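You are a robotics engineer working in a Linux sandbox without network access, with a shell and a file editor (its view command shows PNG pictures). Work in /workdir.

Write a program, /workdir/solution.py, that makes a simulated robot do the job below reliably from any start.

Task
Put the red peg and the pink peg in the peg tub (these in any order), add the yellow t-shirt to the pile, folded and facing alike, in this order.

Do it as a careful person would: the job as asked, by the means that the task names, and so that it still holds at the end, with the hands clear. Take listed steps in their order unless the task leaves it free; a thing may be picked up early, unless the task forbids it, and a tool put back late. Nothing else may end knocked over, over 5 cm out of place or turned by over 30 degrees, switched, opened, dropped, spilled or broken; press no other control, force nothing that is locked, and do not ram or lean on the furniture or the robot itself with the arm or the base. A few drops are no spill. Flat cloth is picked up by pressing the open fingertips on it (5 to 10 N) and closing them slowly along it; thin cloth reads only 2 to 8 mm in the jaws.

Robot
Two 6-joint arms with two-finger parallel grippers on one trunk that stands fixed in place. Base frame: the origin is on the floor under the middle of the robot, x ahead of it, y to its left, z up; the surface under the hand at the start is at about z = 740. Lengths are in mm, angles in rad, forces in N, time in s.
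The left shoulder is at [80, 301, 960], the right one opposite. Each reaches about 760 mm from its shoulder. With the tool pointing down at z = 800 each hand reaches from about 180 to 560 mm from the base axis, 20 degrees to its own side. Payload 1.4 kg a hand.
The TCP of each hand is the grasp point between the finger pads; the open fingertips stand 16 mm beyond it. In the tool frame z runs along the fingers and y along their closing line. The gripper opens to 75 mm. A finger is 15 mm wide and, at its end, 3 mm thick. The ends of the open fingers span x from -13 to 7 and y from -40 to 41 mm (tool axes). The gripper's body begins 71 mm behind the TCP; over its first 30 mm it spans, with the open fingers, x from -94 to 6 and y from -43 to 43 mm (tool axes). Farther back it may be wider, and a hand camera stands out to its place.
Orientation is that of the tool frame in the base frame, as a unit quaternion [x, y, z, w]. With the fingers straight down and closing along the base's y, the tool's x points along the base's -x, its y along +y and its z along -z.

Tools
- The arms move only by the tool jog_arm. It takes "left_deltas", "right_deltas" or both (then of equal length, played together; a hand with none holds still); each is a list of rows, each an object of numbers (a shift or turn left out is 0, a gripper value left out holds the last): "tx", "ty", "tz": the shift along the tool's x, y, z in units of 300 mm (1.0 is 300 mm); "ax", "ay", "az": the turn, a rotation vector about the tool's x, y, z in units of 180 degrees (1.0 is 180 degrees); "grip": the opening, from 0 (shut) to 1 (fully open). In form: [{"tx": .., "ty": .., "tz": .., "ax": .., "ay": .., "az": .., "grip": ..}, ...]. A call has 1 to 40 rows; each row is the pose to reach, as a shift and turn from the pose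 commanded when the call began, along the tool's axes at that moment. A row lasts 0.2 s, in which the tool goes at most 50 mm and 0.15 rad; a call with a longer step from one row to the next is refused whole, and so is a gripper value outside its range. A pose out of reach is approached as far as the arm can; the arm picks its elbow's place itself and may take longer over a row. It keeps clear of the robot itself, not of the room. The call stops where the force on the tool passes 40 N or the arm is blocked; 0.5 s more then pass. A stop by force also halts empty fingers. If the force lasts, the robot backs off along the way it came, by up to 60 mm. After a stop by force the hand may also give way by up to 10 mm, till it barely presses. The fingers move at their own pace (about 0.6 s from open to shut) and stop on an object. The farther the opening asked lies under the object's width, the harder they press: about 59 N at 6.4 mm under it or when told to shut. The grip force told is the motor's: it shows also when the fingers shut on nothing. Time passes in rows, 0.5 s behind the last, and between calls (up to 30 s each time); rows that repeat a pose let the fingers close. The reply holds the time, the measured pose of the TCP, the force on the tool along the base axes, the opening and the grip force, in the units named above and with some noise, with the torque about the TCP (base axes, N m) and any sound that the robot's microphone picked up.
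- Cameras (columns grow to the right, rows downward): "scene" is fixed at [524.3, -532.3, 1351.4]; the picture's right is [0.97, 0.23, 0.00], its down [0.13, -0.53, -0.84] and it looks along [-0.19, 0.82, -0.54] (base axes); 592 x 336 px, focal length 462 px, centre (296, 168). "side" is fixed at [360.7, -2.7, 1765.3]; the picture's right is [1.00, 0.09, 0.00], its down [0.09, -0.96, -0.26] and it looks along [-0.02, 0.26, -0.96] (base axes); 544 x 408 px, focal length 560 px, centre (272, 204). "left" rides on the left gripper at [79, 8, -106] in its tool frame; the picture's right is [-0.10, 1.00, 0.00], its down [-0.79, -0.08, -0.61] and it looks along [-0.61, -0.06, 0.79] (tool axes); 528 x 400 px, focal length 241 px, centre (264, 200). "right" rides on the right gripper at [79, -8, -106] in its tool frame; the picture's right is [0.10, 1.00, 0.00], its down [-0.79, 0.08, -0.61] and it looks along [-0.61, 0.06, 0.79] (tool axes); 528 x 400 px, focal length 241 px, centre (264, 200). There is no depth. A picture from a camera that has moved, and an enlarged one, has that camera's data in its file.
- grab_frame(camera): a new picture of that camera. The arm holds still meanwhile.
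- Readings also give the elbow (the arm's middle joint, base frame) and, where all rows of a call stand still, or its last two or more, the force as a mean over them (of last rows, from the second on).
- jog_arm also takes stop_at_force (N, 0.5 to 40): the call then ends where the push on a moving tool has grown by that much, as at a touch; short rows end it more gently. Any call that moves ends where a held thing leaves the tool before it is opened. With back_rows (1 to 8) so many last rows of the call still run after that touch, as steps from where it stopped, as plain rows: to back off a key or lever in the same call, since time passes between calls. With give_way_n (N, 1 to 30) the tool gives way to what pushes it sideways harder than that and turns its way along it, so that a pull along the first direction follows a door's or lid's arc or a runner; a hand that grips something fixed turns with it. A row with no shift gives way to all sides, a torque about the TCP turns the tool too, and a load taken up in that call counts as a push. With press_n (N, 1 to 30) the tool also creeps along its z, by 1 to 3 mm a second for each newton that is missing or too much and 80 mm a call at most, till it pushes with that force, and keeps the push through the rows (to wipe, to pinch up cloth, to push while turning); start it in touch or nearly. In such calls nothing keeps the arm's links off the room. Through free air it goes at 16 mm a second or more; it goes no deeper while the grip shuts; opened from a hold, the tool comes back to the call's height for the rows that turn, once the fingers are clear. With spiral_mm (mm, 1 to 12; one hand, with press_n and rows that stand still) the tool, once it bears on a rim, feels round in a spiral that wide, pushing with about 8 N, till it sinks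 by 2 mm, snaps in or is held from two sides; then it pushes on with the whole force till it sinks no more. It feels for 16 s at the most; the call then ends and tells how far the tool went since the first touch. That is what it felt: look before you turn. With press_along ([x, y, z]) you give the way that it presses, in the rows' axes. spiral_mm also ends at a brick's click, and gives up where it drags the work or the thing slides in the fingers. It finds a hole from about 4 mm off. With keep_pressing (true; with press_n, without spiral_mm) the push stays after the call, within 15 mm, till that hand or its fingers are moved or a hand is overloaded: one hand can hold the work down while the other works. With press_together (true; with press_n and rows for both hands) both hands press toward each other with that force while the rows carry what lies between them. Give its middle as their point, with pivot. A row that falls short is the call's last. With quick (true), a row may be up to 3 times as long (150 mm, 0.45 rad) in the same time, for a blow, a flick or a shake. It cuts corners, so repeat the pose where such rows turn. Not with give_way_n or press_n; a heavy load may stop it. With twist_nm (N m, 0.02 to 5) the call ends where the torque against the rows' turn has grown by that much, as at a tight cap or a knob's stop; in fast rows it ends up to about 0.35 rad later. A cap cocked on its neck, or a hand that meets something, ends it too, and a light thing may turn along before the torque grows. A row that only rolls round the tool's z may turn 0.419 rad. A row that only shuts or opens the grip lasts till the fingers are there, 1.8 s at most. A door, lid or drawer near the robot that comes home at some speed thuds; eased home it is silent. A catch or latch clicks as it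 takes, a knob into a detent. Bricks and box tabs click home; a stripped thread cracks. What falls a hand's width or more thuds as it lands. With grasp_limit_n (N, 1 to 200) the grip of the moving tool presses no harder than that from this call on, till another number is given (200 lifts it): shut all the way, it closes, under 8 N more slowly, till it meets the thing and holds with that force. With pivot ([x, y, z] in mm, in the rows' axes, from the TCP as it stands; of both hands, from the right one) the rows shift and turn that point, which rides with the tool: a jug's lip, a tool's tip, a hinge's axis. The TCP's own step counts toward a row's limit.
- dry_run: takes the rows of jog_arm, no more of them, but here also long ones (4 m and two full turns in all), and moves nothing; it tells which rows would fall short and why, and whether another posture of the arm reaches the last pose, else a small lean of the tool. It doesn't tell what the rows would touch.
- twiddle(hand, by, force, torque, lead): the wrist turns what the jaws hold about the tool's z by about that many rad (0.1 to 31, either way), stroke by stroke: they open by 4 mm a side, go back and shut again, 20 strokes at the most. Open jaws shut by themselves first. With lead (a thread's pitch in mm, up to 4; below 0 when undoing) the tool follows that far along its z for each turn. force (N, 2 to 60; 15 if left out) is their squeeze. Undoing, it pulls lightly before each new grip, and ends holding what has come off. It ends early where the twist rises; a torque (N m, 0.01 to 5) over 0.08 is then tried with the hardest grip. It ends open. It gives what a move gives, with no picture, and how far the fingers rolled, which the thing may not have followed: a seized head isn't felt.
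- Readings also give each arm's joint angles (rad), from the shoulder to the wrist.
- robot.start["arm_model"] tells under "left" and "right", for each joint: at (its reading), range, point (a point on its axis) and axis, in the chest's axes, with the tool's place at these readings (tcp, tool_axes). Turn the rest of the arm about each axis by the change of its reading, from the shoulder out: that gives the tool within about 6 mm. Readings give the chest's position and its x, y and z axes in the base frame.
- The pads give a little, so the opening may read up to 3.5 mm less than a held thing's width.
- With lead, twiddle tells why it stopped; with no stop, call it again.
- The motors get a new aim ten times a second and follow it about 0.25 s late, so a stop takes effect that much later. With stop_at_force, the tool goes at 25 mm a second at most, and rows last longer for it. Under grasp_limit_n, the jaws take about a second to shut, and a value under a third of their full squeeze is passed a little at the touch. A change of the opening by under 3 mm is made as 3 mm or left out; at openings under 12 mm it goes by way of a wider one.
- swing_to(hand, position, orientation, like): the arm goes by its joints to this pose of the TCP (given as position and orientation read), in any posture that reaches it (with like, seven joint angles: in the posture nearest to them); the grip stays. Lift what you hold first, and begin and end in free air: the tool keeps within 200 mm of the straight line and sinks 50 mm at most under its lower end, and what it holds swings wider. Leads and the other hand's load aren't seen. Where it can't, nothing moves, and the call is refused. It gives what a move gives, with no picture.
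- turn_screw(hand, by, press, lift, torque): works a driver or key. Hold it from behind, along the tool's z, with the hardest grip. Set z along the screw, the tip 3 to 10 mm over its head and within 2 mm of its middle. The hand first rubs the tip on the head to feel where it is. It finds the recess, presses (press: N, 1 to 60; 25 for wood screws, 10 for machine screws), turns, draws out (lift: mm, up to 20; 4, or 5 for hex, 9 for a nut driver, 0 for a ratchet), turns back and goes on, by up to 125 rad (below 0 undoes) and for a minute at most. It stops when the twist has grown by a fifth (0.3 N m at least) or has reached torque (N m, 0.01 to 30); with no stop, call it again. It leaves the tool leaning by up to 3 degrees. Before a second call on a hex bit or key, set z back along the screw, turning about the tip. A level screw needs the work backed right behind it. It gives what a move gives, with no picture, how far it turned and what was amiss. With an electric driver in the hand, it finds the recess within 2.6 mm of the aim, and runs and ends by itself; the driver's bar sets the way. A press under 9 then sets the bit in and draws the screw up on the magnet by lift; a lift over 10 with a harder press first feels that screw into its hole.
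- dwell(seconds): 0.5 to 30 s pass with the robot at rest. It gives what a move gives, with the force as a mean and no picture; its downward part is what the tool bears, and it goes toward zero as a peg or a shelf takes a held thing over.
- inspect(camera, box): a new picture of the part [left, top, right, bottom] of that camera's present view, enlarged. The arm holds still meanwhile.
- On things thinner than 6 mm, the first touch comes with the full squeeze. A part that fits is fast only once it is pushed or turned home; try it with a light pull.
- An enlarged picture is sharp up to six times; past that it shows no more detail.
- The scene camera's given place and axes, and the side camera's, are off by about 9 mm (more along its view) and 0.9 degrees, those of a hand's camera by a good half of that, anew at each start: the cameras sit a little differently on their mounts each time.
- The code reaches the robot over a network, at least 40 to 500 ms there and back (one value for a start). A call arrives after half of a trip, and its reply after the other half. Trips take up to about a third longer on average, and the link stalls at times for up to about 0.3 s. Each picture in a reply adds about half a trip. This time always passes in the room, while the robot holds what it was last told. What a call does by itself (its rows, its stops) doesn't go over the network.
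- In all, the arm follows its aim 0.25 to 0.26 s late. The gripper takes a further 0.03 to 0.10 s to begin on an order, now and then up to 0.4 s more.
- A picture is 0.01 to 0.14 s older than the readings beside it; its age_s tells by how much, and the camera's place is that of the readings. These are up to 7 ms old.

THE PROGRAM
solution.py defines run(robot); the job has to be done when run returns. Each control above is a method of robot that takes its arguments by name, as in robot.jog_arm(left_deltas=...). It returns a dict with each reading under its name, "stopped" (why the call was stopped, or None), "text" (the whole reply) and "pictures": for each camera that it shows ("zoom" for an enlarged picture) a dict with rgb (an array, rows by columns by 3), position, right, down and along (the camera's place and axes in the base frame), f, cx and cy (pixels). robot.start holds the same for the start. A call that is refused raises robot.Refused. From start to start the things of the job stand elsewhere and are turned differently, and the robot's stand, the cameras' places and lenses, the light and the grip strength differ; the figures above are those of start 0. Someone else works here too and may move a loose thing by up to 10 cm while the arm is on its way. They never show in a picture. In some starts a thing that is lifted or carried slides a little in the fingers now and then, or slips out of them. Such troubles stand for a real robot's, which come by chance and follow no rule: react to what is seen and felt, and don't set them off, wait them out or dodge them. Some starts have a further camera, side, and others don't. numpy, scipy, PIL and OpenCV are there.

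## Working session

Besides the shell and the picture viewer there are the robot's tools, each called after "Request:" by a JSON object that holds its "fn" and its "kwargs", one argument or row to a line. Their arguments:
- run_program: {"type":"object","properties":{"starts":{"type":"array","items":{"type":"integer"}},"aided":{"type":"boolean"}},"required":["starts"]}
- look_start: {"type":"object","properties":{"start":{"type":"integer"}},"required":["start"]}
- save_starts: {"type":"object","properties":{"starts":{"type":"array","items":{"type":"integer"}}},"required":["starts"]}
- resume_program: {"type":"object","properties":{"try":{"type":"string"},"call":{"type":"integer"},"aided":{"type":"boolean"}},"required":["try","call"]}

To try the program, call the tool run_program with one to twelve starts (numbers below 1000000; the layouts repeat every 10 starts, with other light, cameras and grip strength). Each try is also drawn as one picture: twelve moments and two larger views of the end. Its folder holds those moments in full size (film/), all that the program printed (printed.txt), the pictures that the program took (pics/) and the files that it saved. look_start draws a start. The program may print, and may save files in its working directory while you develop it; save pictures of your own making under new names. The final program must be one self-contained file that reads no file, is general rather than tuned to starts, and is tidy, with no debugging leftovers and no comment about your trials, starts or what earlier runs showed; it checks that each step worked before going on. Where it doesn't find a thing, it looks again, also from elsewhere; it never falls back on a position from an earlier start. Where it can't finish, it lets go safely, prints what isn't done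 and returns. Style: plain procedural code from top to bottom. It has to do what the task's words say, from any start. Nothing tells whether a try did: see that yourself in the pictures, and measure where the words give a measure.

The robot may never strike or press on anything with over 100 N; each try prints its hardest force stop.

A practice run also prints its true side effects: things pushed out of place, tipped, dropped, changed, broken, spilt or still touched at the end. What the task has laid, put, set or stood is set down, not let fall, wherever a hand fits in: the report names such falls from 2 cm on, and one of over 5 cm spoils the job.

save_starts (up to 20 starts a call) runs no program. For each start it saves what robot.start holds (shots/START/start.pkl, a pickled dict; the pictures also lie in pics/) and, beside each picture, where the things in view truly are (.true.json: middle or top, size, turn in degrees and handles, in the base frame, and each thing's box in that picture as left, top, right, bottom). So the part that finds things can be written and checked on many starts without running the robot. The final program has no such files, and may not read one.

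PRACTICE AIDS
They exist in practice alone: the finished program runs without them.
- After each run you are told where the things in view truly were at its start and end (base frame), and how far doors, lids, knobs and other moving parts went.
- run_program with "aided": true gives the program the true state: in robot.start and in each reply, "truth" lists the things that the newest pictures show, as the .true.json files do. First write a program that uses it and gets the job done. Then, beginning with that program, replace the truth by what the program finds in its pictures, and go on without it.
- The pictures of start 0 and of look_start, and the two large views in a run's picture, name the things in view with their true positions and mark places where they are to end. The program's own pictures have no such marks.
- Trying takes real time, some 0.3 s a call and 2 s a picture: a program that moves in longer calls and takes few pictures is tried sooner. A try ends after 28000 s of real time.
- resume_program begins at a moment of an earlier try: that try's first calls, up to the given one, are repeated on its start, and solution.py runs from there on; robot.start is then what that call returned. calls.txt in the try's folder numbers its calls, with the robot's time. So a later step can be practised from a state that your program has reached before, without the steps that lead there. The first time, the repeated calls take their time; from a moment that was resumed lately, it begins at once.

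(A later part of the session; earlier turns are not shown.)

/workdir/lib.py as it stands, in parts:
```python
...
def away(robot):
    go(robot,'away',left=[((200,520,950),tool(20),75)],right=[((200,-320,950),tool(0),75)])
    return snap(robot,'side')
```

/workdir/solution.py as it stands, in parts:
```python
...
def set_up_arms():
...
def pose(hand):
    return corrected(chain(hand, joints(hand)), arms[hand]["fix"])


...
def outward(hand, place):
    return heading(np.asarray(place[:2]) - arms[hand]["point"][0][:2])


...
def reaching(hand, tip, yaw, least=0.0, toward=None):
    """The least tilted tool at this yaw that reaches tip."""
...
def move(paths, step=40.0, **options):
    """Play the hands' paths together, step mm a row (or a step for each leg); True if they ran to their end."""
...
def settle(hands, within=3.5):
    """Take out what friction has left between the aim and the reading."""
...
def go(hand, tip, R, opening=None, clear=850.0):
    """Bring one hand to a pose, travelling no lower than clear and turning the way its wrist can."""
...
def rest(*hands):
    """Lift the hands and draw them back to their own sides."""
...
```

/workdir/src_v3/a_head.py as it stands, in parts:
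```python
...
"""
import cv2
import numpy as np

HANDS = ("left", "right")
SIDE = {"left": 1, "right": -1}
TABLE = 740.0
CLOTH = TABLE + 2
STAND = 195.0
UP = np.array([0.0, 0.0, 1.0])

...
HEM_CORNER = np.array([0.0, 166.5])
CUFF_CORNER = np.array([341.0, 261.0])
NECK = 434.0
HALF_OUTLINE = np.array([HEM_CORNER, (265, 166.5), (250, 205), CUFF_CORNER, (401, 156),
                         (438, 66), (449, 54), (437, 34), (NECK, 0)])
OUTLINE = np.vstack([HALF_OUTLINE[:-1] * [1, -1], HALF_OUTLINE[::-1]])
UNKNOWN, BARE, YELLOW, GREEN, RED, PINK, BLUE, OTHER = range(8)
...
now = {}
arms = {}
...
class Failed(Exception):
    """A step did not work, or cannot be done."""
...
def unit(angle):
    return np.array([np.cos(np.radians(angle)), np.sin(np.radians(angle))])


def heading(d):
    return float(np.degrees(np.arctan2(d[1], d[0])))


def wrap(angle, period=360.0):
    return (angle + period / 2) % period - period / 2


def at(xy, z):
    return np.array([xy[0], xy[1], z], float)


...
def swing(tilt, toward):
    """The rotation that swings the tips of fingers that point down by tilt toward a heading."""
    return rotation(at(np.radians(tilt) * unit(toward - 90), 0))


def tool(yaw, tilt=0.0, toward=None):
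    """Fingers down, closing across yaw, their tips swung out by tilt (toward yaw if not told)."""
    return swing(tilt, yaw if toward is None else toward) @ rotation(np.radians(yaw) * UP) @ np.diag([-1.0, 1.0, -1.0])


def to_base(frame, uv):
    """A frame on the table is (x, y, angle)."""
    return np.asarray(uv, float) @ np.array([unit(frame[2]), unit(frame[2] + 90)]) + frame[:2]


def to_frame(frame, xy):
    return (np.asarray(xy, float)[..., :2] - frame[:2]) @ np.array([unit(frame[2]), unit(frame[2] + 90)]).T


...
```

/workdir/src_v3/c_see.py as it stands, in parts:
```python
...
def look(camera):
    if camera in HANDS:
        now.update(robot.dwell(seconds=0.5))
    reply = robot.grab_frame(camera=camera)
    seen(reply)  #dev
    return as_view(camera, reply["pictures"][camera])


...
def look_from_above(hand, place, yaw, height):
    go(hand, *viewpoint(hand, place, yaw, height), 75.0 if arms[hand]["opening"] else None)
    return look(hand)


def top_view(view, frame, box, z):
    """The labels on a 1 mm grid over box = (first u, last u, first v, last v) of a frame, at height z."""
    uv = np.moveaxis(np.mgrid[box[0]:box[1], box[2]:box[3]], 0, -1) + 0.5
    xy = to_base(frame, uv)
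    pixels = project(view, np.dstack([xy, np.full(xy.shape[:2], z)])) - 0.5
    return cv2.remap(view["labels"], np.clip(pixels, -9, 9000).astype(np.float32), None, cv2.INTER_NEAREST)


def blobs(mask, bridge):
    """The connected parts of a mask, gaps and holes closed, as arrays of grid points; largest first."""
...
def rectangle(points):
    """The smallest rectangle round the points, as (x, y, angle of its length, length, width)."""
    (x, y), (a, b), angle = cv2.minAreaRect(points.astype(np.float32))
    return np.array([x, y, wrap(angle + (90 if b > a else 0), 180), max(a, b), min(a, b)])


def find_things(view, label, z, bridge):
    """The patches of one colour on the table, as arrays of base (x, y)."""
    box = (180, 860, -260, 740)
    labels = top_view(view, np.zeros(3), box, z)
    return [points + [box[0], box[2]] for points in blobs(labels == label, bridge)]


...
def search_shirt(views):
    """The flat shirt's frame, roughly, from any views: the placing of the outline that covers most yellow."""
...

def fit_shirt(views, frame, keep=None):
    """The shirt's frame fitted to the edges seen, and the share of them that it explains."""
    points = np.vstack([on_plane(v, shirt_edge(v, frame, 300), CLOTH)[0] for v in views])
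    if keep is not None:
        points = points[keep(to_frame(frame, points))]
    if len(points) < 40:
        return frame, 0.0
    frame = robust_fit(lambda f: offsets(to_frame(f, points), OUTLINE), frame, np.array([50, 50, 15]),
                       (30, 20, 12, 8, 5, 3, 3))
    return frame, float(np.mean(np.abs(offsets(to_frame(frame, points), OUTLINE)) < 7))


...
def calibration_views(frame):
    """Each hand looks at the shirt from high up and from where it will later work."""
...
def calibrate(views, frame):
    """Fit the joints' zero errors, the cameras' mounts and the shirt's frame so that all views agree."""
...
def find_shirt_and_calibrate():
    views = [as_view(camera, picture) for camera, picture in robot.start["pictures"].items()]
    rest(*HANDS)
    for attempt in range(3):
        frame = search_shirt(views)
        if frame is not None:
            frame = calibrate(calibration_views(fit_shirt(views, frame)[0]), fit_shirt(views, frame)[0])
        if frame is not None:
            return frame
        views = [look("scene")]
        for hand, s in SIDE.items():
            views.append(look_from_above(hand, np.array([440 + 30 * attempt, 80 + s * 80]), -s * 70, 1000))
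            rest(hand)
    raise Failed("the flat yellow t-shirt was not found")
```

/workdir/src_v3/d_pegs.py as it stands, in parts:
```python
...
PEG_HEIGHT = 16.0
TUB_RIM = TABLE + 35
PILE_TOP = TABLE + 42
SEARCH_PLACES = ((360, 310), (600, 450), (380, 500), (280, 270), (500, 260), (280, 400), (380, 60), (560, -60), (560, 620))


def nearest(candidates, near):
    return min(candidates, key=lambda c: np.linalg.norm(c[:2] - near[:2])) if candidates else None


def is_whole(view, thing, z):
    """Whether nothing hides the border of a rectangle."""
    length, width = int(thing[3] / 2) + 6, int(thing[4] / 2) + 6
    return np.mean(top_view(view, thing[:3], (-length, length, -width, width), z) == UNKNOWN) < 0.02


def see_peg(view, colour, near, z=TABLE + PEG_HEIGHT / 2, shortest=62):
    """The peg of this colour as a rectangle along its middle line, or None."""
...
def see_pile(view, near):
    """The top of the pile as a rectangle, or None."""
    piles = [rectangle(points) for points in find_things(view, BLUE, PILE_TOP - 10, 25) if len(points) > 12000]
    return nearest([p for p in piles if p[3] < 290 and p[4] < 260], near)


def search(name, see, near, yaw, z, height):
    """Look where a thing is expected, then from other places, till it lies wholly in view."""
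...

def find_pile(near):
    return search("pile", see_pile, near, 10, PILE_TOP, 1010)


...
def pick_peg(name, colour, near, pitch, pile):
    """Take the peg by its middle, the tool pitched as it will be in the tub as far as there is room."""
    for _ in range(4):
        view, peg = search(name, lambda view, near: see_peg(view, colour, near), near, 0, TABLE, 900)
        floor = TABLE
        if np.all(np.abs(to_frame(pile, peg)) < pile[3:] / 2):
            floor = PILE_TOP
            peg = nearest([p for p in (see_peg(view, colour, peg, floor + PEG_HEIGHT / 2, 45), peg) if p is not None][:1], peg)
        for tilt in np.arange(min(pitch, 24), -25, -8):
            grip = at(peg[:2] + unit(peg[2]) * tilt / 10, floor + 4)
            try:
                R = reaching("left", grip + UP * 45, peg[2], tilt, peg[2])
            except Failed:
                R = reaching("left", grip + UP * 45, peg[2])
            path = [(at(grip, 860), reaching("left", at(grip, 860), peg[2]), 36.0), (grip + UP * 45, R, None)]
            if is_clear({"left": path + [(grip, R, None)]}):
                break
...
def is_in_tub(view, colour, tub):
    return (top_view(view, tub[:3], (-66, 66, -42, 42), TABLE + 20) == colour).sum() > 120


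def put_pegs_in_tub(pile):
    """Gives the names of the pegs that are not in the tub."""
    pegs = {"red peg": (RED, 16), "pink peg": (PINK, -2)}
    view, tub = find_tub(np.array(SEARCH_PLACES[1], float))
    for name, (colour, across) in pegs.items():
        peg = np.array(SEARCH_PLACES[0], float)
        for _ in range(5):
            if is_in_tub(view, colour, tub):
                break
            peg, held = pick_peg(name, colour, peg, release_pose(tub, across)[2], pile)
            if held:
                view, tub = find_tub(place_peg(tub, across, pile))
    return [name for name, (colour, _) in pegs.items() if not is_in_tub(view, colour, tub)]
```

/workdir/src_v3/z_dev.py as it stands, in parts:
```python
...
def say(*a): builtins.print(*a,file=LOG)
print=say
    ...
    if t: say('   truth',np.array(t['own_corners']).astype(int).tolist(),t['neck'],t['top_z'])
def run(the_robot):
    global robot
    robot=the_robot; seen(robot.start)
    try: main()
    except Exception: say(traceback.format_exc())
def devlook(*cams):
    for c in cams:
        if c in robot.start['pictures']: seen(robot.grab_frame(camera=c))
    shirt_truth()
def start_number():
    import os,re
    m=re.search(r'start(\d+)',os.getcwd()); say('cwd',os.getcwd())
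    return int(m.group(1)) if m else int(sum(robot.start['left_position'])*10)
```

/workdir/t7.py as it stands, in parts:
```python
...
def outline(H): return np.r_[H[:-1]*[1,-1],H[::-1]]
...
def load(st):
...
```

View /workdir/v/p.png

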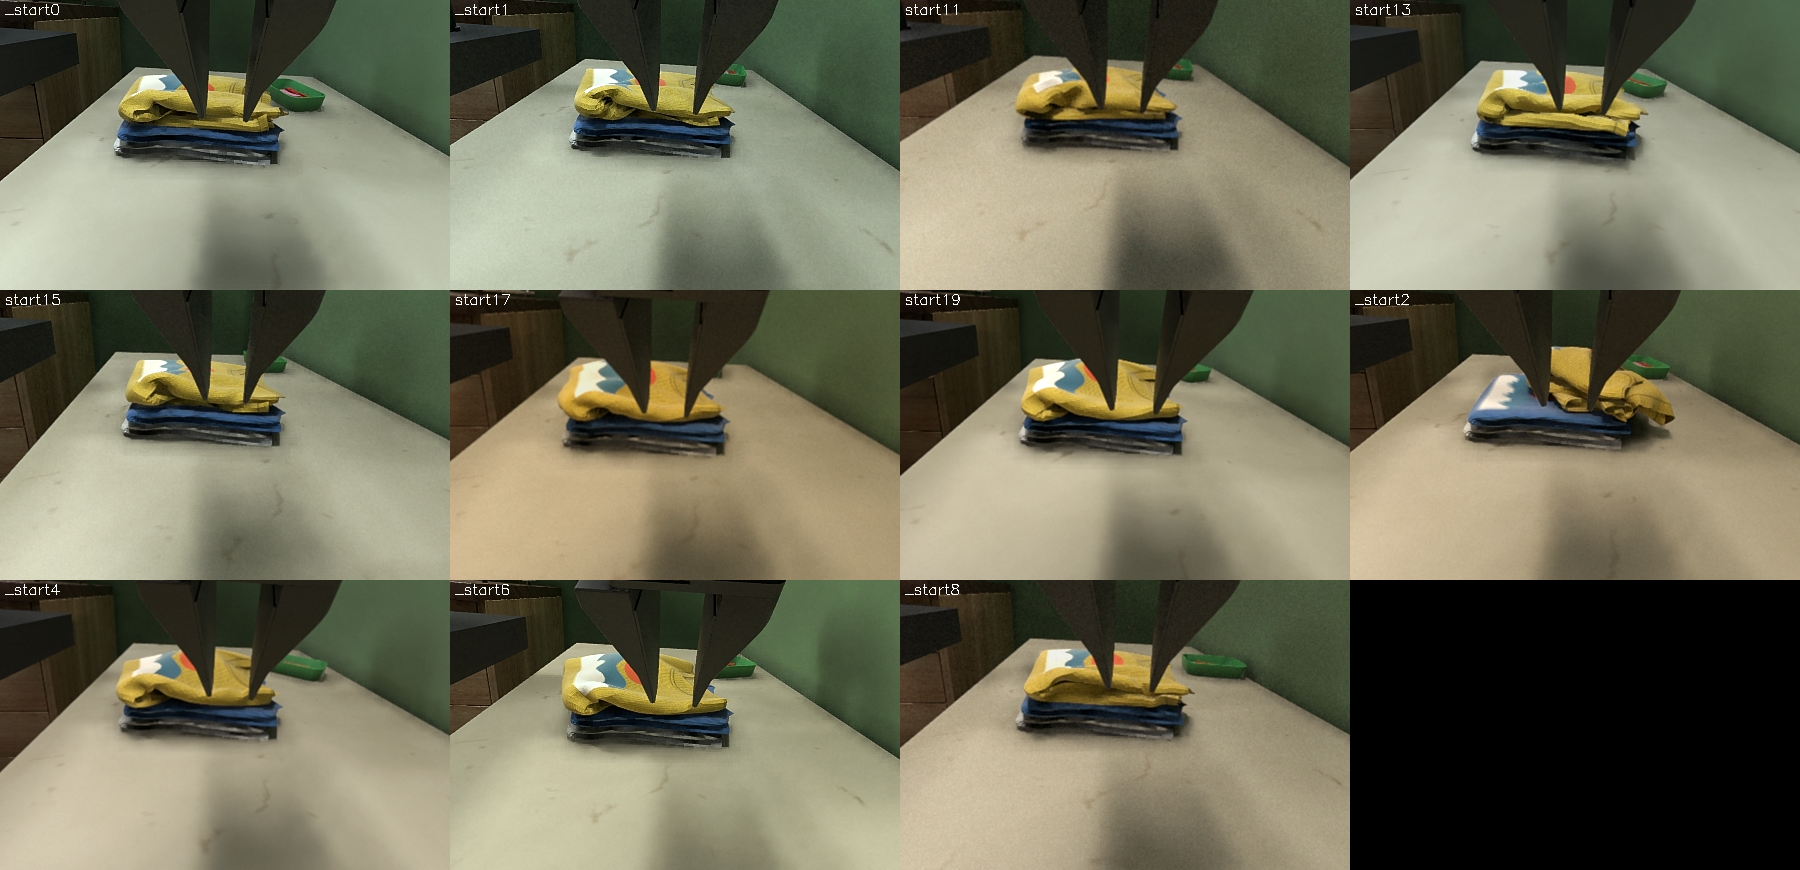

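```bash
cd /workdir && rm -rf src_v4 && cp -r src src_v4 && cat > src/e_cloth.py <<'E'

# ---------------------------------------------------------------- handling cloth

V = dict(sweep=4, push=9, lay_w=43, thick_roll=11, end_tilt=56, far_tilt=45, lay_comb=24, hem_in=6, du=6, dv=6, trail=108, top=242, seam_line=101)  #dev

# A pinch at the cloth's edge: where the outer finger stands, the way it sweeps, the tool, its opening,
# its roll, and the least width that shows all layers to be in the jaws.
Grip = namedtuple("Grip", "point way tool opening roll least")


def holds_cloth(hand, least=0.9):
    return least < now[hand + "_grip_width"] < 14


def over_grip(grip, z):
    return at(grip.point + grip.way * grip.opening / 2, z)


def press_down(grips):
    """Set the open fingertips down, the outer one on the table and the inner one on the cloth."""
    def leg(grip, height, push=0.0):
        return over_grip(grip, CLOTH + height), swing(grip.roll, heading(grip.way)) @ grip.tool, grip.opening, -UP * push

    for _ in range(2):
        move({h: [leg(g, 45), leg(g, 18)] for h, g in grips.items()}, step=(35, 10))
        settle(grips)
        move({h: [leg(g, 1)] + [leg(g, 0, V["push"] * k / 3) for k in (1, 2, 3)] for h, g in grips.items()}, step=4)
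        if all(np.linalg.norm((pose(h)[0] - over_grip(g, 0))[:2]) < 9 for h, g in grips.items()):
            break


def sweep(hand, grip):
    """The path that shuts the hand with its inner finger standing still, rolling to keep the outer one down."""
    start = over_grip(grip, np.clip(pose(hand)[0][2] - 1, TABLE - 6, TABLE + 6))
    return [(start + at(grip.way * part * grip.opening / 2, -part),
             swing(grip.roll / max(gap, 0.55), heading(grip.way)) @ grip.tool, gap * grip.opening,
             at(grip.way * V["sweep"] * share, -V["push"]))
            for part, gap, share in ((0.1, 0.9, 0.7), (0.3, 0.72, 1), (0.5, 0.54, 1), (0.7, 0.36, 1), (1, 0, 0.7), (1, 0, 0.3))]


def aim_again(hand, grip):
    """The grip moved to where the hand's camera now sees the edge, and a little wider."""
    labels = top_view(look(hand), np.r_[grip.point, heading(grip.way)], (-15, 50, -4, 4), CLOTH + 2)
    cloth = np.flatnonzero(np.mean(labels == YELLOW, axis=1) > 0.5)
    ahead = cloth[0] - 15 - 8 if len(cloth) > 10 else 0
    say("aim again", hand, ahead)  #dev
    return grip._replace(point=grip.point + grip.way * ahead, opening=grip.opening + 5, roll=grip.roll - 1.5,
                         least=0.9 * grip.least)


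def pinch(grips):
    """Pinch up the cloth with each hand's grip. Gives where each inner finger took hold."""
    move({h: [(over_grip(g, CLOTH + 85), g.tool, g.opening)] for h, g in grips.items()})
    holds = {}
    for _ in range(4):
        press_down(grips)
        holds.update({h: pose(h)[0][:2] + g.way * g.opening / 2 for h, g in grips.items()})
        shut = move({h: sweep(h, g) for h, g in grips.items()}, grasp_limit_n=200)
        grips = {h: g for h, g in grips.items() if not (shut and holds_cloth(h, g.least))}
        if not grips:
            say("holds", [now[h + "_grip_width"] for h in HANDS])  #dev
            return holds
        say("MISSED", list(grips), [now[h + "_grip_width"] for h in HANDS])  #dev
        move({h: [(arms[h]["aim"][0] + UP * 7, None, 22.0), (None, None, None), (at(g.point, CLOTH + 10), g.tool, None),
                  (over_grip(g, CLOTH + 55), None, g.opening)] for h, g in grips.items()}, step=(10, 10, 10, 25))
        grips = {h: aim_again(h, g) for h, g in grips.items()}
    raise Failed("the yellow t-shirt could not be pinched up")


def carry(paths, step):
    """Play paths with cloth in the hands; after a stop, go on from the nearest point."""
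    step = np.resize(step, len(next(iter(paths.values()))))
    for _ in range(3):
        if move(paths, step):
            return
        done = np.argmin(sum(np.linalg.norm([leg[0] - pose(h)[0] for leg in path], axis=1) for h, path in paths.items()))
        paths, step = {h: path[done:] for h, path in paths.items()}, step[done:]
    raise Failed("a hand was held up while it carried the yellow t-shirt")


def let_go(combs, onward):
    """Open the hands, brush each turned edge flat by combs[hand] mm along onward, and take them away."""
    paths = {}
    for hand, comb in combs.items():
        tip = arms[hand]["aim"][0] + at(onward * comb, 0)
        back = at(-unit(outward(hand, tip)), 0)
        paths[hand] = [(None, None, 24.0), (None, None, None)] + [
            (p, None, None) for p in (tip, tip + UP * 28 + back * 4, tip + UP * 75 + back * (70 if tip[0] > 340 else 40))]
    move(paths, step=(40, 40, 15, 20, 40))
    rest(*combs)


def over_fold(reach, bulge):
    """The way of a held edge over its fold line, as (distance past the line, height), the cloth hanging slack."""
    part = np.linspace(-0.75, 1, 8)
    return np.c_[part * reach, (1 - np.abs(part)) * (reach + 4 * bulge * np.abs(part))]


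def look_at_shirt(frame, middle, hand="left"):
    return look_from_above(hand, to_base(frame, middle), frame[2] - SIDE[hand] * 85, 1000)


def find_flat_shirt(frame, side):
    """The shirt's frame, fitted to its edges on the side that is still flat. It is searched for if it has moved."""
    for _ in range(3):
        views = [look_at_shirt(frame, (225, v)) for v in ((150, 0) if side > 0 else (-60,))]
        rest("left")
        found, share = fit_shirt(views, frame, side)
        labels = np.array([top_view(view, found, (10, 400, -140, 140), CLOTH) for view in views])
        say("flat", frame.round(1), found.round(1), share, np.mean(labels[labels != UNKNOWN] == YELLOW))  #dev
        if share > 0.7 and np.mean(labels[labels != UNKNOWN] == YELLOW) > 0.95:
            return found
        found = search_shirt(views + [look("scene")])
        frame = frame if found is None else found
    raise Failed("the yellow t-shirt does not lie flat where it can be seen")


def yellow_outline(views, frame, z):
    """The largest patch of yellow, as points of a frame."""
    box = (-160, 560, -330, 330)
    votes = sum((labels == YELLOW) * 1.0 - (labels == BARE) for labels in (top_view(v, frame, box, z) for v in views))
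    found = blobs(cv2.morphologyEx((votes > 0).astype(np.uint8), cv2.MORPH_OPEN, np.ones((5, 5), np.uint8)), 9)
    if not found:
        raise Failed("the yellow t-shirt is lost from view")
    return found[0] + [box[0], box[2]]


def border(points, axis, sign, first, last):
    """The patch's border on one side along an axis, as (place across, place along) from first to last across."""
    across = np.floor(points[:, 1 - axis]).astype(int)
    found = [(k + 0.5, sign * (sign * points[across == k, axis]).max())
             for k in range(int(first), int(last), 2) if (across == k).any()]
    if len(found) < 3:
        raise Failed("the yellow t-shirt does not lie as expected")
    return np.array(found)


def edge_at(points, axis, sign, first, last):
    return np.median(border(points, axis, sign, first, last)[:, 1])


# ---------------------------------------------------------------- folding
# The shirt lies back up, its hem toward the robot. The right sleeve is turned in, the left side is folded
# over, and the hem is laid on the shoulders. The right side goes under as the shirt is laid on the pile.

WORK_HEM = np.array([255.0, 15.0])
LONGEST_DRAG = 110.0
FOLD_LINE = {1: 96.0, -1: -160.0}


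def side_hands(side):
    """The hand for the cuff and the hand for the side seam."""
    return HANDS if side > 0 else HANDS[::-1]


def seam_place(frame):
    """How far up from the hem a hand has room to take the side seam."""
    return max(25, 286 - frame[0])


def take_side(frame, side, edges):
    """Pinch the cuff, the side seam or both, at each hand's point of the edge. Gives the holds in the frame."""
    grips = {}
    for hand, (u, v) in edges.items():
        yaw, tilt, opening = (-8, 6, 28) if hand == side_hands(side)[0] else (50, 31, 34)
        point, yaw = to_base(frame, (u, v + side * 4)), frame[2] + side * yaw
        grips[hand] = Grip(point, unit(yaw - side * 90), reaching(hand, at(point, CLOTH + 85), yaw, tilt, yaw), opening, 3.5, 1.5)
    return {h: to_frame(frame, p) for h, p in pinch(grips).items()}


def drag_by_side(frame, side, goal):
    """Take the flat side with both hands and draw the shirt to the goal frame. Gives the holds."""
    for _ in range(3):
        edges = zip(side_hands(side), (CUFF_CORNER - [3, 2], (seam_place(frame), HEM_CORNER[1])))
        holds = take_side(frame, side, {h: (u, side * v) for h, (u, v) in edges})
        say("holds", holds)  #dev
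        paths = {h: [(at(to_base(f, hold), arms[h]["aim"][0][2] + 10), None, None) for f in (frame, goal)]
                 for h, hold in holds.items()}
        if move(paths, step=(10, 14)) and all(holds_cloth(h) for h in holds):
            return holds
        let_go({h: 12 for h in holds}, unit(frame[2] + side * 90))
        frame = find_flat_shirt(frame, side)
    raise Failed("the yellow t-shirt kept slipping from the fingers")


def turn_over(frame, side, holds):
    """Carry the holds over that side's fold line and lay them down."""
    paths = {}
    for hand, (u, v) in holds.items():
        line, yaws, tilt, toward = ((abs(FOLD_LINE[side]), (-8, -14), 8, None) if hand == side_hands(side)[0]
                                    else (V["seam_line"], (46, 10), 38, 78))
        reach = max(side * v - line - 3, 10)
        places = [at(to_base(frame, (u, v - side * (reach + past))), CLOTH + max(height + 3, 14))
                  for past, height in over_fold(reach, 16)]
        paths[hand] = [(p, reaching(hand, p, frame[2] + side * yaw, tilt, toward), None)
                       for p, yaw in zip(places, np.linspace(*yaws, len(places)))]
    carry(paths, [24] * 6 + [16, 12])
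    let_go({h: 20 for h in holds}, unit(frame[2] - side * 90))


def fold_side(frame, side, holds):
    """Turn the held side in, and again whatever is then seen beyond its line. Gives the shirt's outline."""
    cuff_hand, seam_hand = side_hands(side)
    for _ in range(3):
        turn_over(frame, side, holds)
        points = yellow_outline([look_at_shirt(frame, (225, 20 if side > 0 else -110), cuff_hand)], frame, CLOTH + 4)
        say("strip" if side > 0 else "sleeve", border(points, 1, side, 10, 420)[::20, 1].round())  #dev
        rest(cuff_hand)
        sleeve, u = border(points, 1, side, 260, 400), seam_place(frame)
        edges = {cuff_hand: sleeve[np.argmax(side * sleeve[:, 1])]}
        if side > 0:
            edges[seam_hand] = (u, edge_at(points, 1, side, u - 5, u + 25))
        edges = {h: (u, v) for h, (u, v) in edges.items() if side * (v - FOLD_LINE[side]) > 28}
        if not edges:
            return points
        holds = take_side(frame, side, edges)
    raise Failed("a side of the yellow t-shirt would not stay folded in")


def fold_in_half(frame, points):
    """Lay the hem on the shoulders, a little inside their left edge. Gives the frame at the middle of the fold."""
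    way, corners = unit(frame[2]), {}
    for hand, s in SIDE.items():
        v = s * max(s * edge_at(points, 1, s, 10, 45) - 15, 58)
        corners[hand] = to_base(frame, (edge_at(points, 0, -1, v - 8, v + 8) - 6, v))
    shift = np.clip(edge_at(points, 1, 1, 300, 400) - V["hem_in"] - edge_at(points, 1, 1, 10, 45), -20, 20)
    tilt = np.interp(np.linalg.norm(corners["left"] - corners["right"]), (130, 190, 240), (30, 20, 10))
    holds = pinch({h: Grip(corners[h], way, tool(frame[2] - s * 88, tilt), 30, 4.5, 1.5) for h, s in SIDE.items()})
    holds = {h: to_frame(frame, p) for h, p in holds.items()}
    say("holds", holds, "shift", shift)  #dev

    def place(hand, u, aside, height):
        return at(to_base(frame, (u, holds[hand][1] + aside)), CLOTH + height)

    held = np.mean([u for u, v in holds.values()])
    above = max(held, 280 - frame[0])
    carry({h: [(place(h, held, 0, 20), None, None), (place(h, above, 0, 260), tool(frame[2] - s * 88, 26), None)]
           for h, s in SIDE.items()}, (10, 25))
    points = yellow_outline([look(h) for h in HANDS], frame, CLOTH + 3)
    neck = np.clip(np.percentile(points[np.abs(points[:, 1]) < 75, 0], 99.8), above + 220, above + 310)
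    fold, reach = neck - PILE_SIZE[0], COLLAR - held - PILE_SIZE[0] - 9
    paths = {h: [] for h in HANDS}
    for past, height in over_fold(reach, 16)[3:]:
        for hand, s in SIDE.items():
            tip = place(hand, fold + past, shift * past / reach, max(height + 14, 15))
            yaw = frame[2] - s * (88 - 10 * past / reach)
            paths[hand].append((tip, reaching(hand, tip, yaw, tilt + 8, yaw + s * 30 * past / reach), None))
    carry(paths, (25, 25, 25, 20, 14))
    for hand, s in SIDE.items():
        ahead = arms[hand]["aim"][0] + at(way * 20, 0)
        R = reaching(hand, ahead + UP * 30, frame[2] - s * 78, tilt + 8, frame[2] - s * 48)
        paths[hand] = [(None, None, 24.0), (None, None, None), (ahead, R, None), (ahead + UP * 35, R, None),
                       (ahead + at(unit(frame[2] + s * 140) * 70, 90), R, None)]
    move(paths, step=(40, 40, 15, 20, 40))
    rest(*HANDS)
    return np.r_[to_base(frame, (fold, 0)), frame[2]]


def fold_shirt(frame):
    """Make the three folds on the table. Gives the frame at the middle of the last one."""
    frame = find_flat_shirt(frame, -1)
    goal = np.array([WORK_HEM[0], max(WORK_HEM[1], frame[1] - LONGEST_DRAG), 0])
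    holds = drag_by_side(frame, -1, goal)
    let_go({"left": 6}, unit(goal[2] - 90))
    fold_side(goal, -1, {"right": holds["right"]})
    frame = find_flat_shirt(goal, 1)
    goal = np.r_[to_base(frame, (0, 8)), frame[2]]
    return fold_in_half(goal, fold_side(goal, 1, drag_by_side(frame, 1, goal)))


def measure_bundle(frame):
    """The shirt folded in half: the frame at its near left corner, and its length."""
    points = yellow_outline([look_at_shirt(frame, (115, 0))], frame, CLOTH + 12)
    fold = edge_at(points, 0, -1, -40, 70)
    edge = border(points, 1, 1, fold + 20, fold + 190)
    slope, offset = np.polyfit(*edge.T, 1)
    corner = np.r_[to_base(frame, (fold, offset + slope * fold)), frame[2] + np.degrees(slope)]
    length = np.percentile(points[np.abs(points[:, 1]) < 75, 0], 99.8) - fold
    say("bundle", corner.round(1), "length", length, "edge", edge[::10, 1].round(), np.ptp(points, axis=0))  #dev
    if abs(length - PILE_SIZE[0]) > 40 or np.any(np.ptp(points, axis=0) > (300, 330)):
        raise Failed("the yellow t-shirt did not fold neatly in half")
    return corner, length


# ---------------------------------------------------------------- the pile
# Both hands are needed to lay the shirt, and the right one does not reach the pile's place.
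# So the pile is drawn up beside the shirt and pushed back afterwards.

def pile_route(pile, goal):
    """Frames from the pile's to the goal's. Pushed from its side it goes where it points, so it is steered."""
    gap = goal[:2] - pile[:2]
    s, t = np.sign(gap[1]), np.linspace(0, 1, 11)[:, None]
    first, last = (s * np.linalg.norm(gap) * unit(frame[2] + 90) for frame in (pile, goal))
    places = pile[:2] + gap * t ** 2 * (3 - 2 * t) + first * t * (1 - t) ** 2 + last * t ** 2 * (t - 1)
    ways = s * (gap * 6 * t * (1 - t) + first * (1 - t) * (1 - 3 * t) + last * t * (3 * t - 2))
    return [np.r_[place, np.clip(heading(way) - 90, -28, 28)] for place, way in zip(places, ways)]


def push_pile(pile, goal):
    """Slide the pile to the goal frame, the open fingertips against the side of its lowest shirt."""
    s = np.sign(goal[1] - pile[1])

    def pusher(frame, gap, z, push=0.0):
        tip = at(to_base(frame, (0, -s * (PILE_SIZE[1] / 2 + gap))), z)
        yaw = np.clip(frame[2] - s * 90, outward("left", tip) - 122, outward("left", tip) + 112)
        return tip, (reaching("left", tip, yaw) if s < 0 else tool(yaw, -11)), None, -UP * push

    go("left", *pusher(pile, 34, 850)[:2], 75.0, clear=870)
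    move({"left": [pusher(pile, 34, TABLE + 25), pusher(pile, 34, TABLE + 3), pusher(pile, 34, TABLE, 7)]}, step=(20, 7, 3))
    low = np.clip(pose("left")[0][2], TABLE - 5, TABLE + 10) + 11
    path = [pusher(pile, 34, low)] + [pusher(frame, -1, low) for frame in pile_route(pile, goal)]
    pushed = move({"left": path}, step=[6, 7] + [13] * 10)
    tip = arms["left"]["aim"][0] + at(unit(goal[2] - s * 90) * (28 if pushed else 10), 4)
    move({"left": [(tip, None, None), (at(tip, 865), reaching("left", at(tip, 865), goal[2] - s * 85), None)]}, step=(10, 30))


def move_pile(pile, goal, within):
    """Push the pile till it is seen no more than within mm short of the goal. Gives where it then is."""
    s = np.sign(goal[1] - pile[1])
    for _ in range(3):
        if s * to_frame(pile[:3], goal)[1] <= within:
            break
        aside, ahead = to_frame(pile[:3], goal)
        turn = np.clip(goal[2] - pile[2], -abs(ahead) / 8, abs(ahead) / 8)
        push_pile(pile, np.r_[to_base(pile, (np.clip(aside, -abs(ahead) / 3, abs(ahead) / 3), ahead)), pile[2] + turn])
        pile = find_pile(goal, -85 if s < 0 else 10)
        say("moved", goal.round(1), pile.round(1))  #dev
    return pile


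def lay_on_pile(corner, length, pile):
    """Lift the shirt by its left edge, let its right side trail onto the pile, and lay it over, front up."""
    grips = {}
    for hand, u, out, yaw, tilt, roll, least in (("right", 32, 5, 47, 33, 6.5, 2.8), ("left", 178, 7, -30, 14, V["thick_roll"], 4.1)):
        point = to_base(corner, (u - V["lay_w"] * np.sin(np.radians(yaw)), out))
        grips[hand] = Grip(point, unit(corner[2] + yaw - 90), tool(corner[2] + yaw, tilt), V["lay_w"], roll, least)
    holds = {h: to_frame(corner, p) for h, p in pinch(grips).items()}
    say("holds", holds)  #dev
    T = V["end_tilt"]
    tools = {"right": ((47, 34, 47), (40, 44, 56), (26, 60, 70), (16, 72, 74), (12, 76, 74), (8, 76, 74),
                       (4, 72, 74), (0, 68, 74), (-4, T + 4, 74), (-6, T, 74)),
             "left": ((-30, 14, -30), (-30, 14, -30), (-30, 18, -30), (-30, 22, -20), (-30, 22, -15), (-28, 18, -15),
                      (-24, 10, -15), (-20, 4, -15), (-16, 0, -15), (-14, 0, -15))}
    paths = {}
    for hand, (u, v) in holds.items():
        route = [(-60, 190 + v), (30, V["top"] - 5 + v), (V["trail"] - 6, V["top"] + v), (V["trail"], 198 + v)]
        route += [(PILE_SIZE[1] / 2 - past, max(height + 18, 16)) for past, height in over_fold(PILE_SIZE[1] + v, 24)[4:]]
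        places = [at(to_base(corner, (u, v)), CLOTH + 30), at(to_base(corner, (u, v + 15)), PILE_TOP + 60)]
        places += [at(to_base(pile, (u - length / 2 + V["du"], across + V["dv"])), PILE_TOP + height) for across, height in route]
        paths[hand] = [(p, reaching(hand, p, pile[2] + yaw, tilt, toward), None) for p, (yaw, tilt, toward) in zip(places, tools[hand])]
    carry({h: path[:6] for h, path in paths.items()}, (10, 20, 22, 22, 20, 15))
    carry({h: path[6:] for h, path in paths.items()}, (18, 20, 18, 12))
    onward = at(unit(pile[2] - 90), 0)
    for hand in ("right", "left"):
        tip = arms[hand]["aim"][0]
        if hand == "left":
            move({hand: [(tip, tool(pile[2] + 4, V["far_tilt"], pile[2] + 74), None)]})
        tip = tip + onward * V["lay_comb"]
        move({hand: [(None, None, 22.0), (None, None, None), (tip, None, None), (tip + onward * 25 + UP * 8, None, None),
                     (at(tip + onward * 110, 870), tool(0, 25, 60), None)]}, step=(40, 40, 10, 14, 40))
        rest(hand)


def lies_neatly(pile):
    """Whether the shirt's edges lie within 25 mm of the pile's."""
    points = yellow_outline([look_from_above("left", pile, pile[2] - 85, 1020)], pile[:3], PILE_TOP + 12)
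    edges = np.percentile(points, (0.3, 99.7), axis=0) - np.outer((-0.5, 0.5), PILE_SIZE)
    say("placed", edges.T.round().ravel())  #dev
    return np.abs(edges).max() < 25


def add_to_pile(frame, home):
    """Lay the folded shirt on the pile. Gives what is amiss afterwards."""
    corner, length = measure_bundle(frame)
    home = find_pile(home)
    say("home", home.round())  #dev
    pile = move_pile(home, np.r_[to_base(corner, (length / 2 - 12, PILE_SIZE[1] / 2 + 38)), corner[2]], 25)
    say("pile", pile.round(1))  #dev
    amiss = []
    try:
        corner, length = measure_bundle(frame)
        rest("left")
        lay_on_pile(corner, length, pile)
        if not lies_neatly(pile):
            amiss.append("the yellow t-shirt does not lie neatly on the pile")
    except Failed as reason:
        amiss.append(f"the yellow t-shirt is not on the pile: {reason}")
        let_go_safely()
    sideview(pile)  #dev
    pile = move_pile(pile, home, 20)
    say("final")  #dev
    if np.linalg.norm(pile[:2] - home[:2]) > 50:
        amiss.append("the pile is not back in its place")
    return amiss


# ---------------------------------------------------------------- the job

def let_go_safely():
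    """Set down whatever the hands still hold, and take them away."""
    holding = [h for h in HANDS if arms[h]["opening"] == 0]
    if holding:
        move({h: [(at(arms[h]["aim"][0], TABLE + 10), None, None)] for h in holding}, step=8, stop_at_force=12)
        move({h: [(None, None, 35.0), (None, None, None)] for h in holding}, grasp_limit_n=200)
    rest(*HANDS)


def run(the_robot):
    global robot
    robot = the_robot
    set_up_arms()
    undone = ["the pegs are not both in the tub", "the yellow t-shirt is not on the pile"]
    try:
        frame = find_shirt_and_calibrate()
        pile = find_pile(np.array(SEARCH_PLACES[2], float))
        put_pegs_in_tub(pile)
        undone.pop(0)
        undone = add_to_pile(fold_shirt(frame), pile)
    except (Failed, robot.Refused) as reason:
        print("Stopped:", reason)
    try:
        let_go_safely()
    except (Failed, robot.Refused) as reason:
        undone.append(f"the hands are not clear: {reason}")
    print("Not done: " + "; ".join(undone) if undone else "Done.")
E
python3 - <<'E'
p='/workdir/src/a_head.py'; s=open(p).read()
s=s.replace('import cv2\n','from collections import namedtuple\n\nimport cv2\n').replace("STAND = 195.0\n","").replace("NECK = 434.0\n","COLLAR = 449.0\n").replace("(449, 54), (437, 34), (NECK, 0)","(COLLAR, 54), (437, 34), (434, 0)")
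open(p,'w').write(s)
p='/workdir/src/c_see.py'; s=open(p).read()
s=s.replace('''def fit_shirt(views, frame, keep=None):
    """The shirt's frame fitted to the edges seen, and the share of them that it explains."""''','''def fit_shirt(views, frame, side=-1):
    """The shirt's frame fitted to the edges seen (for side 1, to its left ones), and the share that it explains."""''')
s=s.replace('''    if keep is not None:
        points = points[keep(to_frame(frame, points))]''','''    if side > 0:
        points = points[to_frame(frame, points)[:, 1] > -40]''')
s=s.replace('''            frame = calibrate(calibration_views(fit_shirt(views, frame)[0]), fit_shirt(views, frame)[0])''','''            frame = fit_shirt(views, frame)[0]
            frame = calibrate(calibration_views(frame), frame)''')
open(p,'w').write(s)
p='/workdir/src/d_pegs.py'; s=open(p).read()
s=s.replace("PILE_TOP = TABLE + 42\n","PILE_TOP = TABLE + 42\nPILE_SIZE = np.array([229.0, 189.0])\n")
s=s.replace('''    """The top of the pile as a rectangle, or None."""
    piles = [rectangle(points) for points in find_things(view, BLUE, PILE_TOP - 10, 25) if len(points) > 12000]
    return nearest([p for p in piles if p[3] < 290 and p[4] < 260], near)''','''    """The top of the pile as a rectangle along its length, with the yellow shirt if that lies on it; or None."""
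    for colours, z in ((BLUE, PILE_TOP - 10), ((BLUE, YELLOW), PILE_TOP + 10)):
        piles = [rectangle(points) for points in find_things(view, colours, z, 25) if len(points) > 22000]
        piles = [p for p in piles if 200 < p[3] < 290 and 165 < p[4] < 260 and p[1] > 120]
        if piles:
            pile = nearest(piles, near)
            return pile if abs(pile[2]) < 45 else np.r_[pile[:2], wrap(pile[2], 90), pile[4], pile[3]]
    return None''')
s=s.replace('''def find_pile(near):
    return search("pile", see_pile, near, 10, PILE_TOP, 1010)''','''def find_pile(near, yaw=10):
    return search("pile", see_pile, near, yaw, PILE_TOP, 1010)[1]''')
s=s.replace('''            peg = nearest([p for p in (see_peg(view, colour, peg, floor + PEG_HEIGHT / 2, 45), peg) if p is not None][:1], peg)
''','''            raised = see_peg(view, colour, peg, floor + PEG_HEIGHT / 2, 45)
            peg = peg if raised is None else raised
''')
s=s.replace('''    """Gives the names of the pegs that are not in the tub."""
''','')
s=s.replace('''    return [name for name, (colour, _) in pegs.items() if not is_in_tub(view, colour, tub)]''','''    for name, (colour, _) in pegs.items():
        if not is_in_tub(view, colour, tub):
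            raise Failed(f"the {name} is not in the tub")
''')
open(p,'w').write(s)
p='/workdir/src/c_see.py'; s=open(p).read()
s=s.replace('''def find_things(view, label, z, bridge):
    """The patches of one colour on the table, as arrays of base (x, y)."""''','''def find_things(view, colours, z, bridge):
    """The patches of a colour, or of several together, on the table, as arrays of base (x, y)."""''').replace("blobs(labels == label, bridge)]","blobs(np.isin(labels, colours), bridge)]")
open(p,'w').write(s)
p='/workdir/src/z_dev.py'; s=open(p).read()
s=s.replace("def run(the_robot):","job=run\ndef sideview(near):\n    rest('left'); go('right',at(to_base(near,(0,-215)),860),tool(near[2]+80,35)); look('right'); say('sideview'); rest('right')\ndef run(the_robot):")
open(p,'w').write(s)
E
cat > src/x8.py <<'E'
def main():
    n=start_number()
    V.update([dict()][n//10%1]); say(n)
    job(robot); devlook('scene'); say(TRUTH.get('yellow t-shirt'))
E
./mk.sh x8.py; cat > pb.py <<'E'
import pickle,glob,sys,os,re,numpy as np
os.chdir('/tmp/w'); sys.path.insert(0,'/workdir')
import solution as S
from rr import views
for d in sorted(glob.glob(f'/workdir/runs/{sys.argv[1]}_start*')):
    out=[]
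    for m in sys.argv[2:]:
        for n in views(d,m):
            v=pickle.load(open(f'{d}/{n}.pkl','rb'))
            p=S.see_pile(v,np.array([400,400])); 
            out.append((m,None if p is None else (p.round().astype(int).tolist(),bool(S.is_whole(v,p,S.PILE_TOP)))))
    print(d[-8:],out)
E
python3 pb.py 024 home work placed final
```

```text
4_start0 [('home', ([373, 448, 1, 219, 183], True)), ('work', ([424, 242, 0, 224, 183], True)), ('placed', ([426, 239, 1, 229, 191], True)), ('final', ([421, 443, 0, 232, 180], True))]
4_start1 [('home', ([374, 549, -13, 220, 187], True)), ('work', ([418, 243, 3, 222, 182], True)), ('placed', ([408, 238, 4, 228, 191], True)), ('final', ([445, 530, -30, 226, 201], False))]
_start11 [('home', ([373, 546, -12, 219, 186], True)), ('work', ([421, 234, 3, 223, 182], True)), ('placed', ([408, 232, 8, 233, 192], True)), ('final', ([445, 519, -28, 228, 203], False))]
_start13 [('home', ([368, 494, 9, 221, 183], True)), ('work', ([424, 239, -2, 222, 182], True)), ('placed', ([426, 230, -1, 232, 200], False)), ('final', ([412, 487, 11, 235, 188], True))]
_start15 [('home', ([358, 488, 1, 220, 184], True)), ('work', ([427, 255, -7, 223, 183], True)), ('placed', ([421, 258, -4, 229, 182], True)), ('final', ([439, 474, -18, 237, 192], False))]
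_start16 [('home', ([343, 542, 0, 221, 187], True))]
_start17 [('home', ([376, 488, 9, 221, 183], True)), ('work', ([434, 252, -1, 223, 182], True)), ('placed', ([414, 250, 0, 240, 188], True)), ('final', ([404, 481, 14, 232, 176], True))]
_start19 [('home', ([388, 429, 7, 219, 183], True)), ('work', ([430, 251, 0, 223, 181], True)), ('placed', ([418, 255, 6, 237, 190], True)), ('final', ([405, 428, 10, 238, 180], True))]
4_start2 [('home', ([379, 458, 5, 218, 182], True)), ('work', ([426, 243, -1, 222, 181], True)), ('placed', ([450, 233, -1, 260, 199], False)), ('final', ([442, 452, 0, 268, 173], False))]
4_start4 [('home', ([391, 487, 11, 220, 182], True)), ('work', ([428, 258, 0, 223, 181], True)), ('placed', ([412, 252, 1, 238, 196], True)), ('final', ([397, 477, 18, 241, 177], True))]
4_start6 [('home', ([344, 544, 0, 221, 186], True)), ('work', ([412, 263, 0, 221, 181], True)), ('placed', ([392, 257, 4, 254, 190], False)), ('final', ([392, 536, 3, 236, 191], True))]
4_start8 [('home', ([397, 535, 14, 220, 184], True)), ('work', ([443, 251, -3, 222, 183], True)), ('placed', ([448, 244, -1, 231, 194], True)), ('final', ([418, 531, 15, 239, 187], True))]
```

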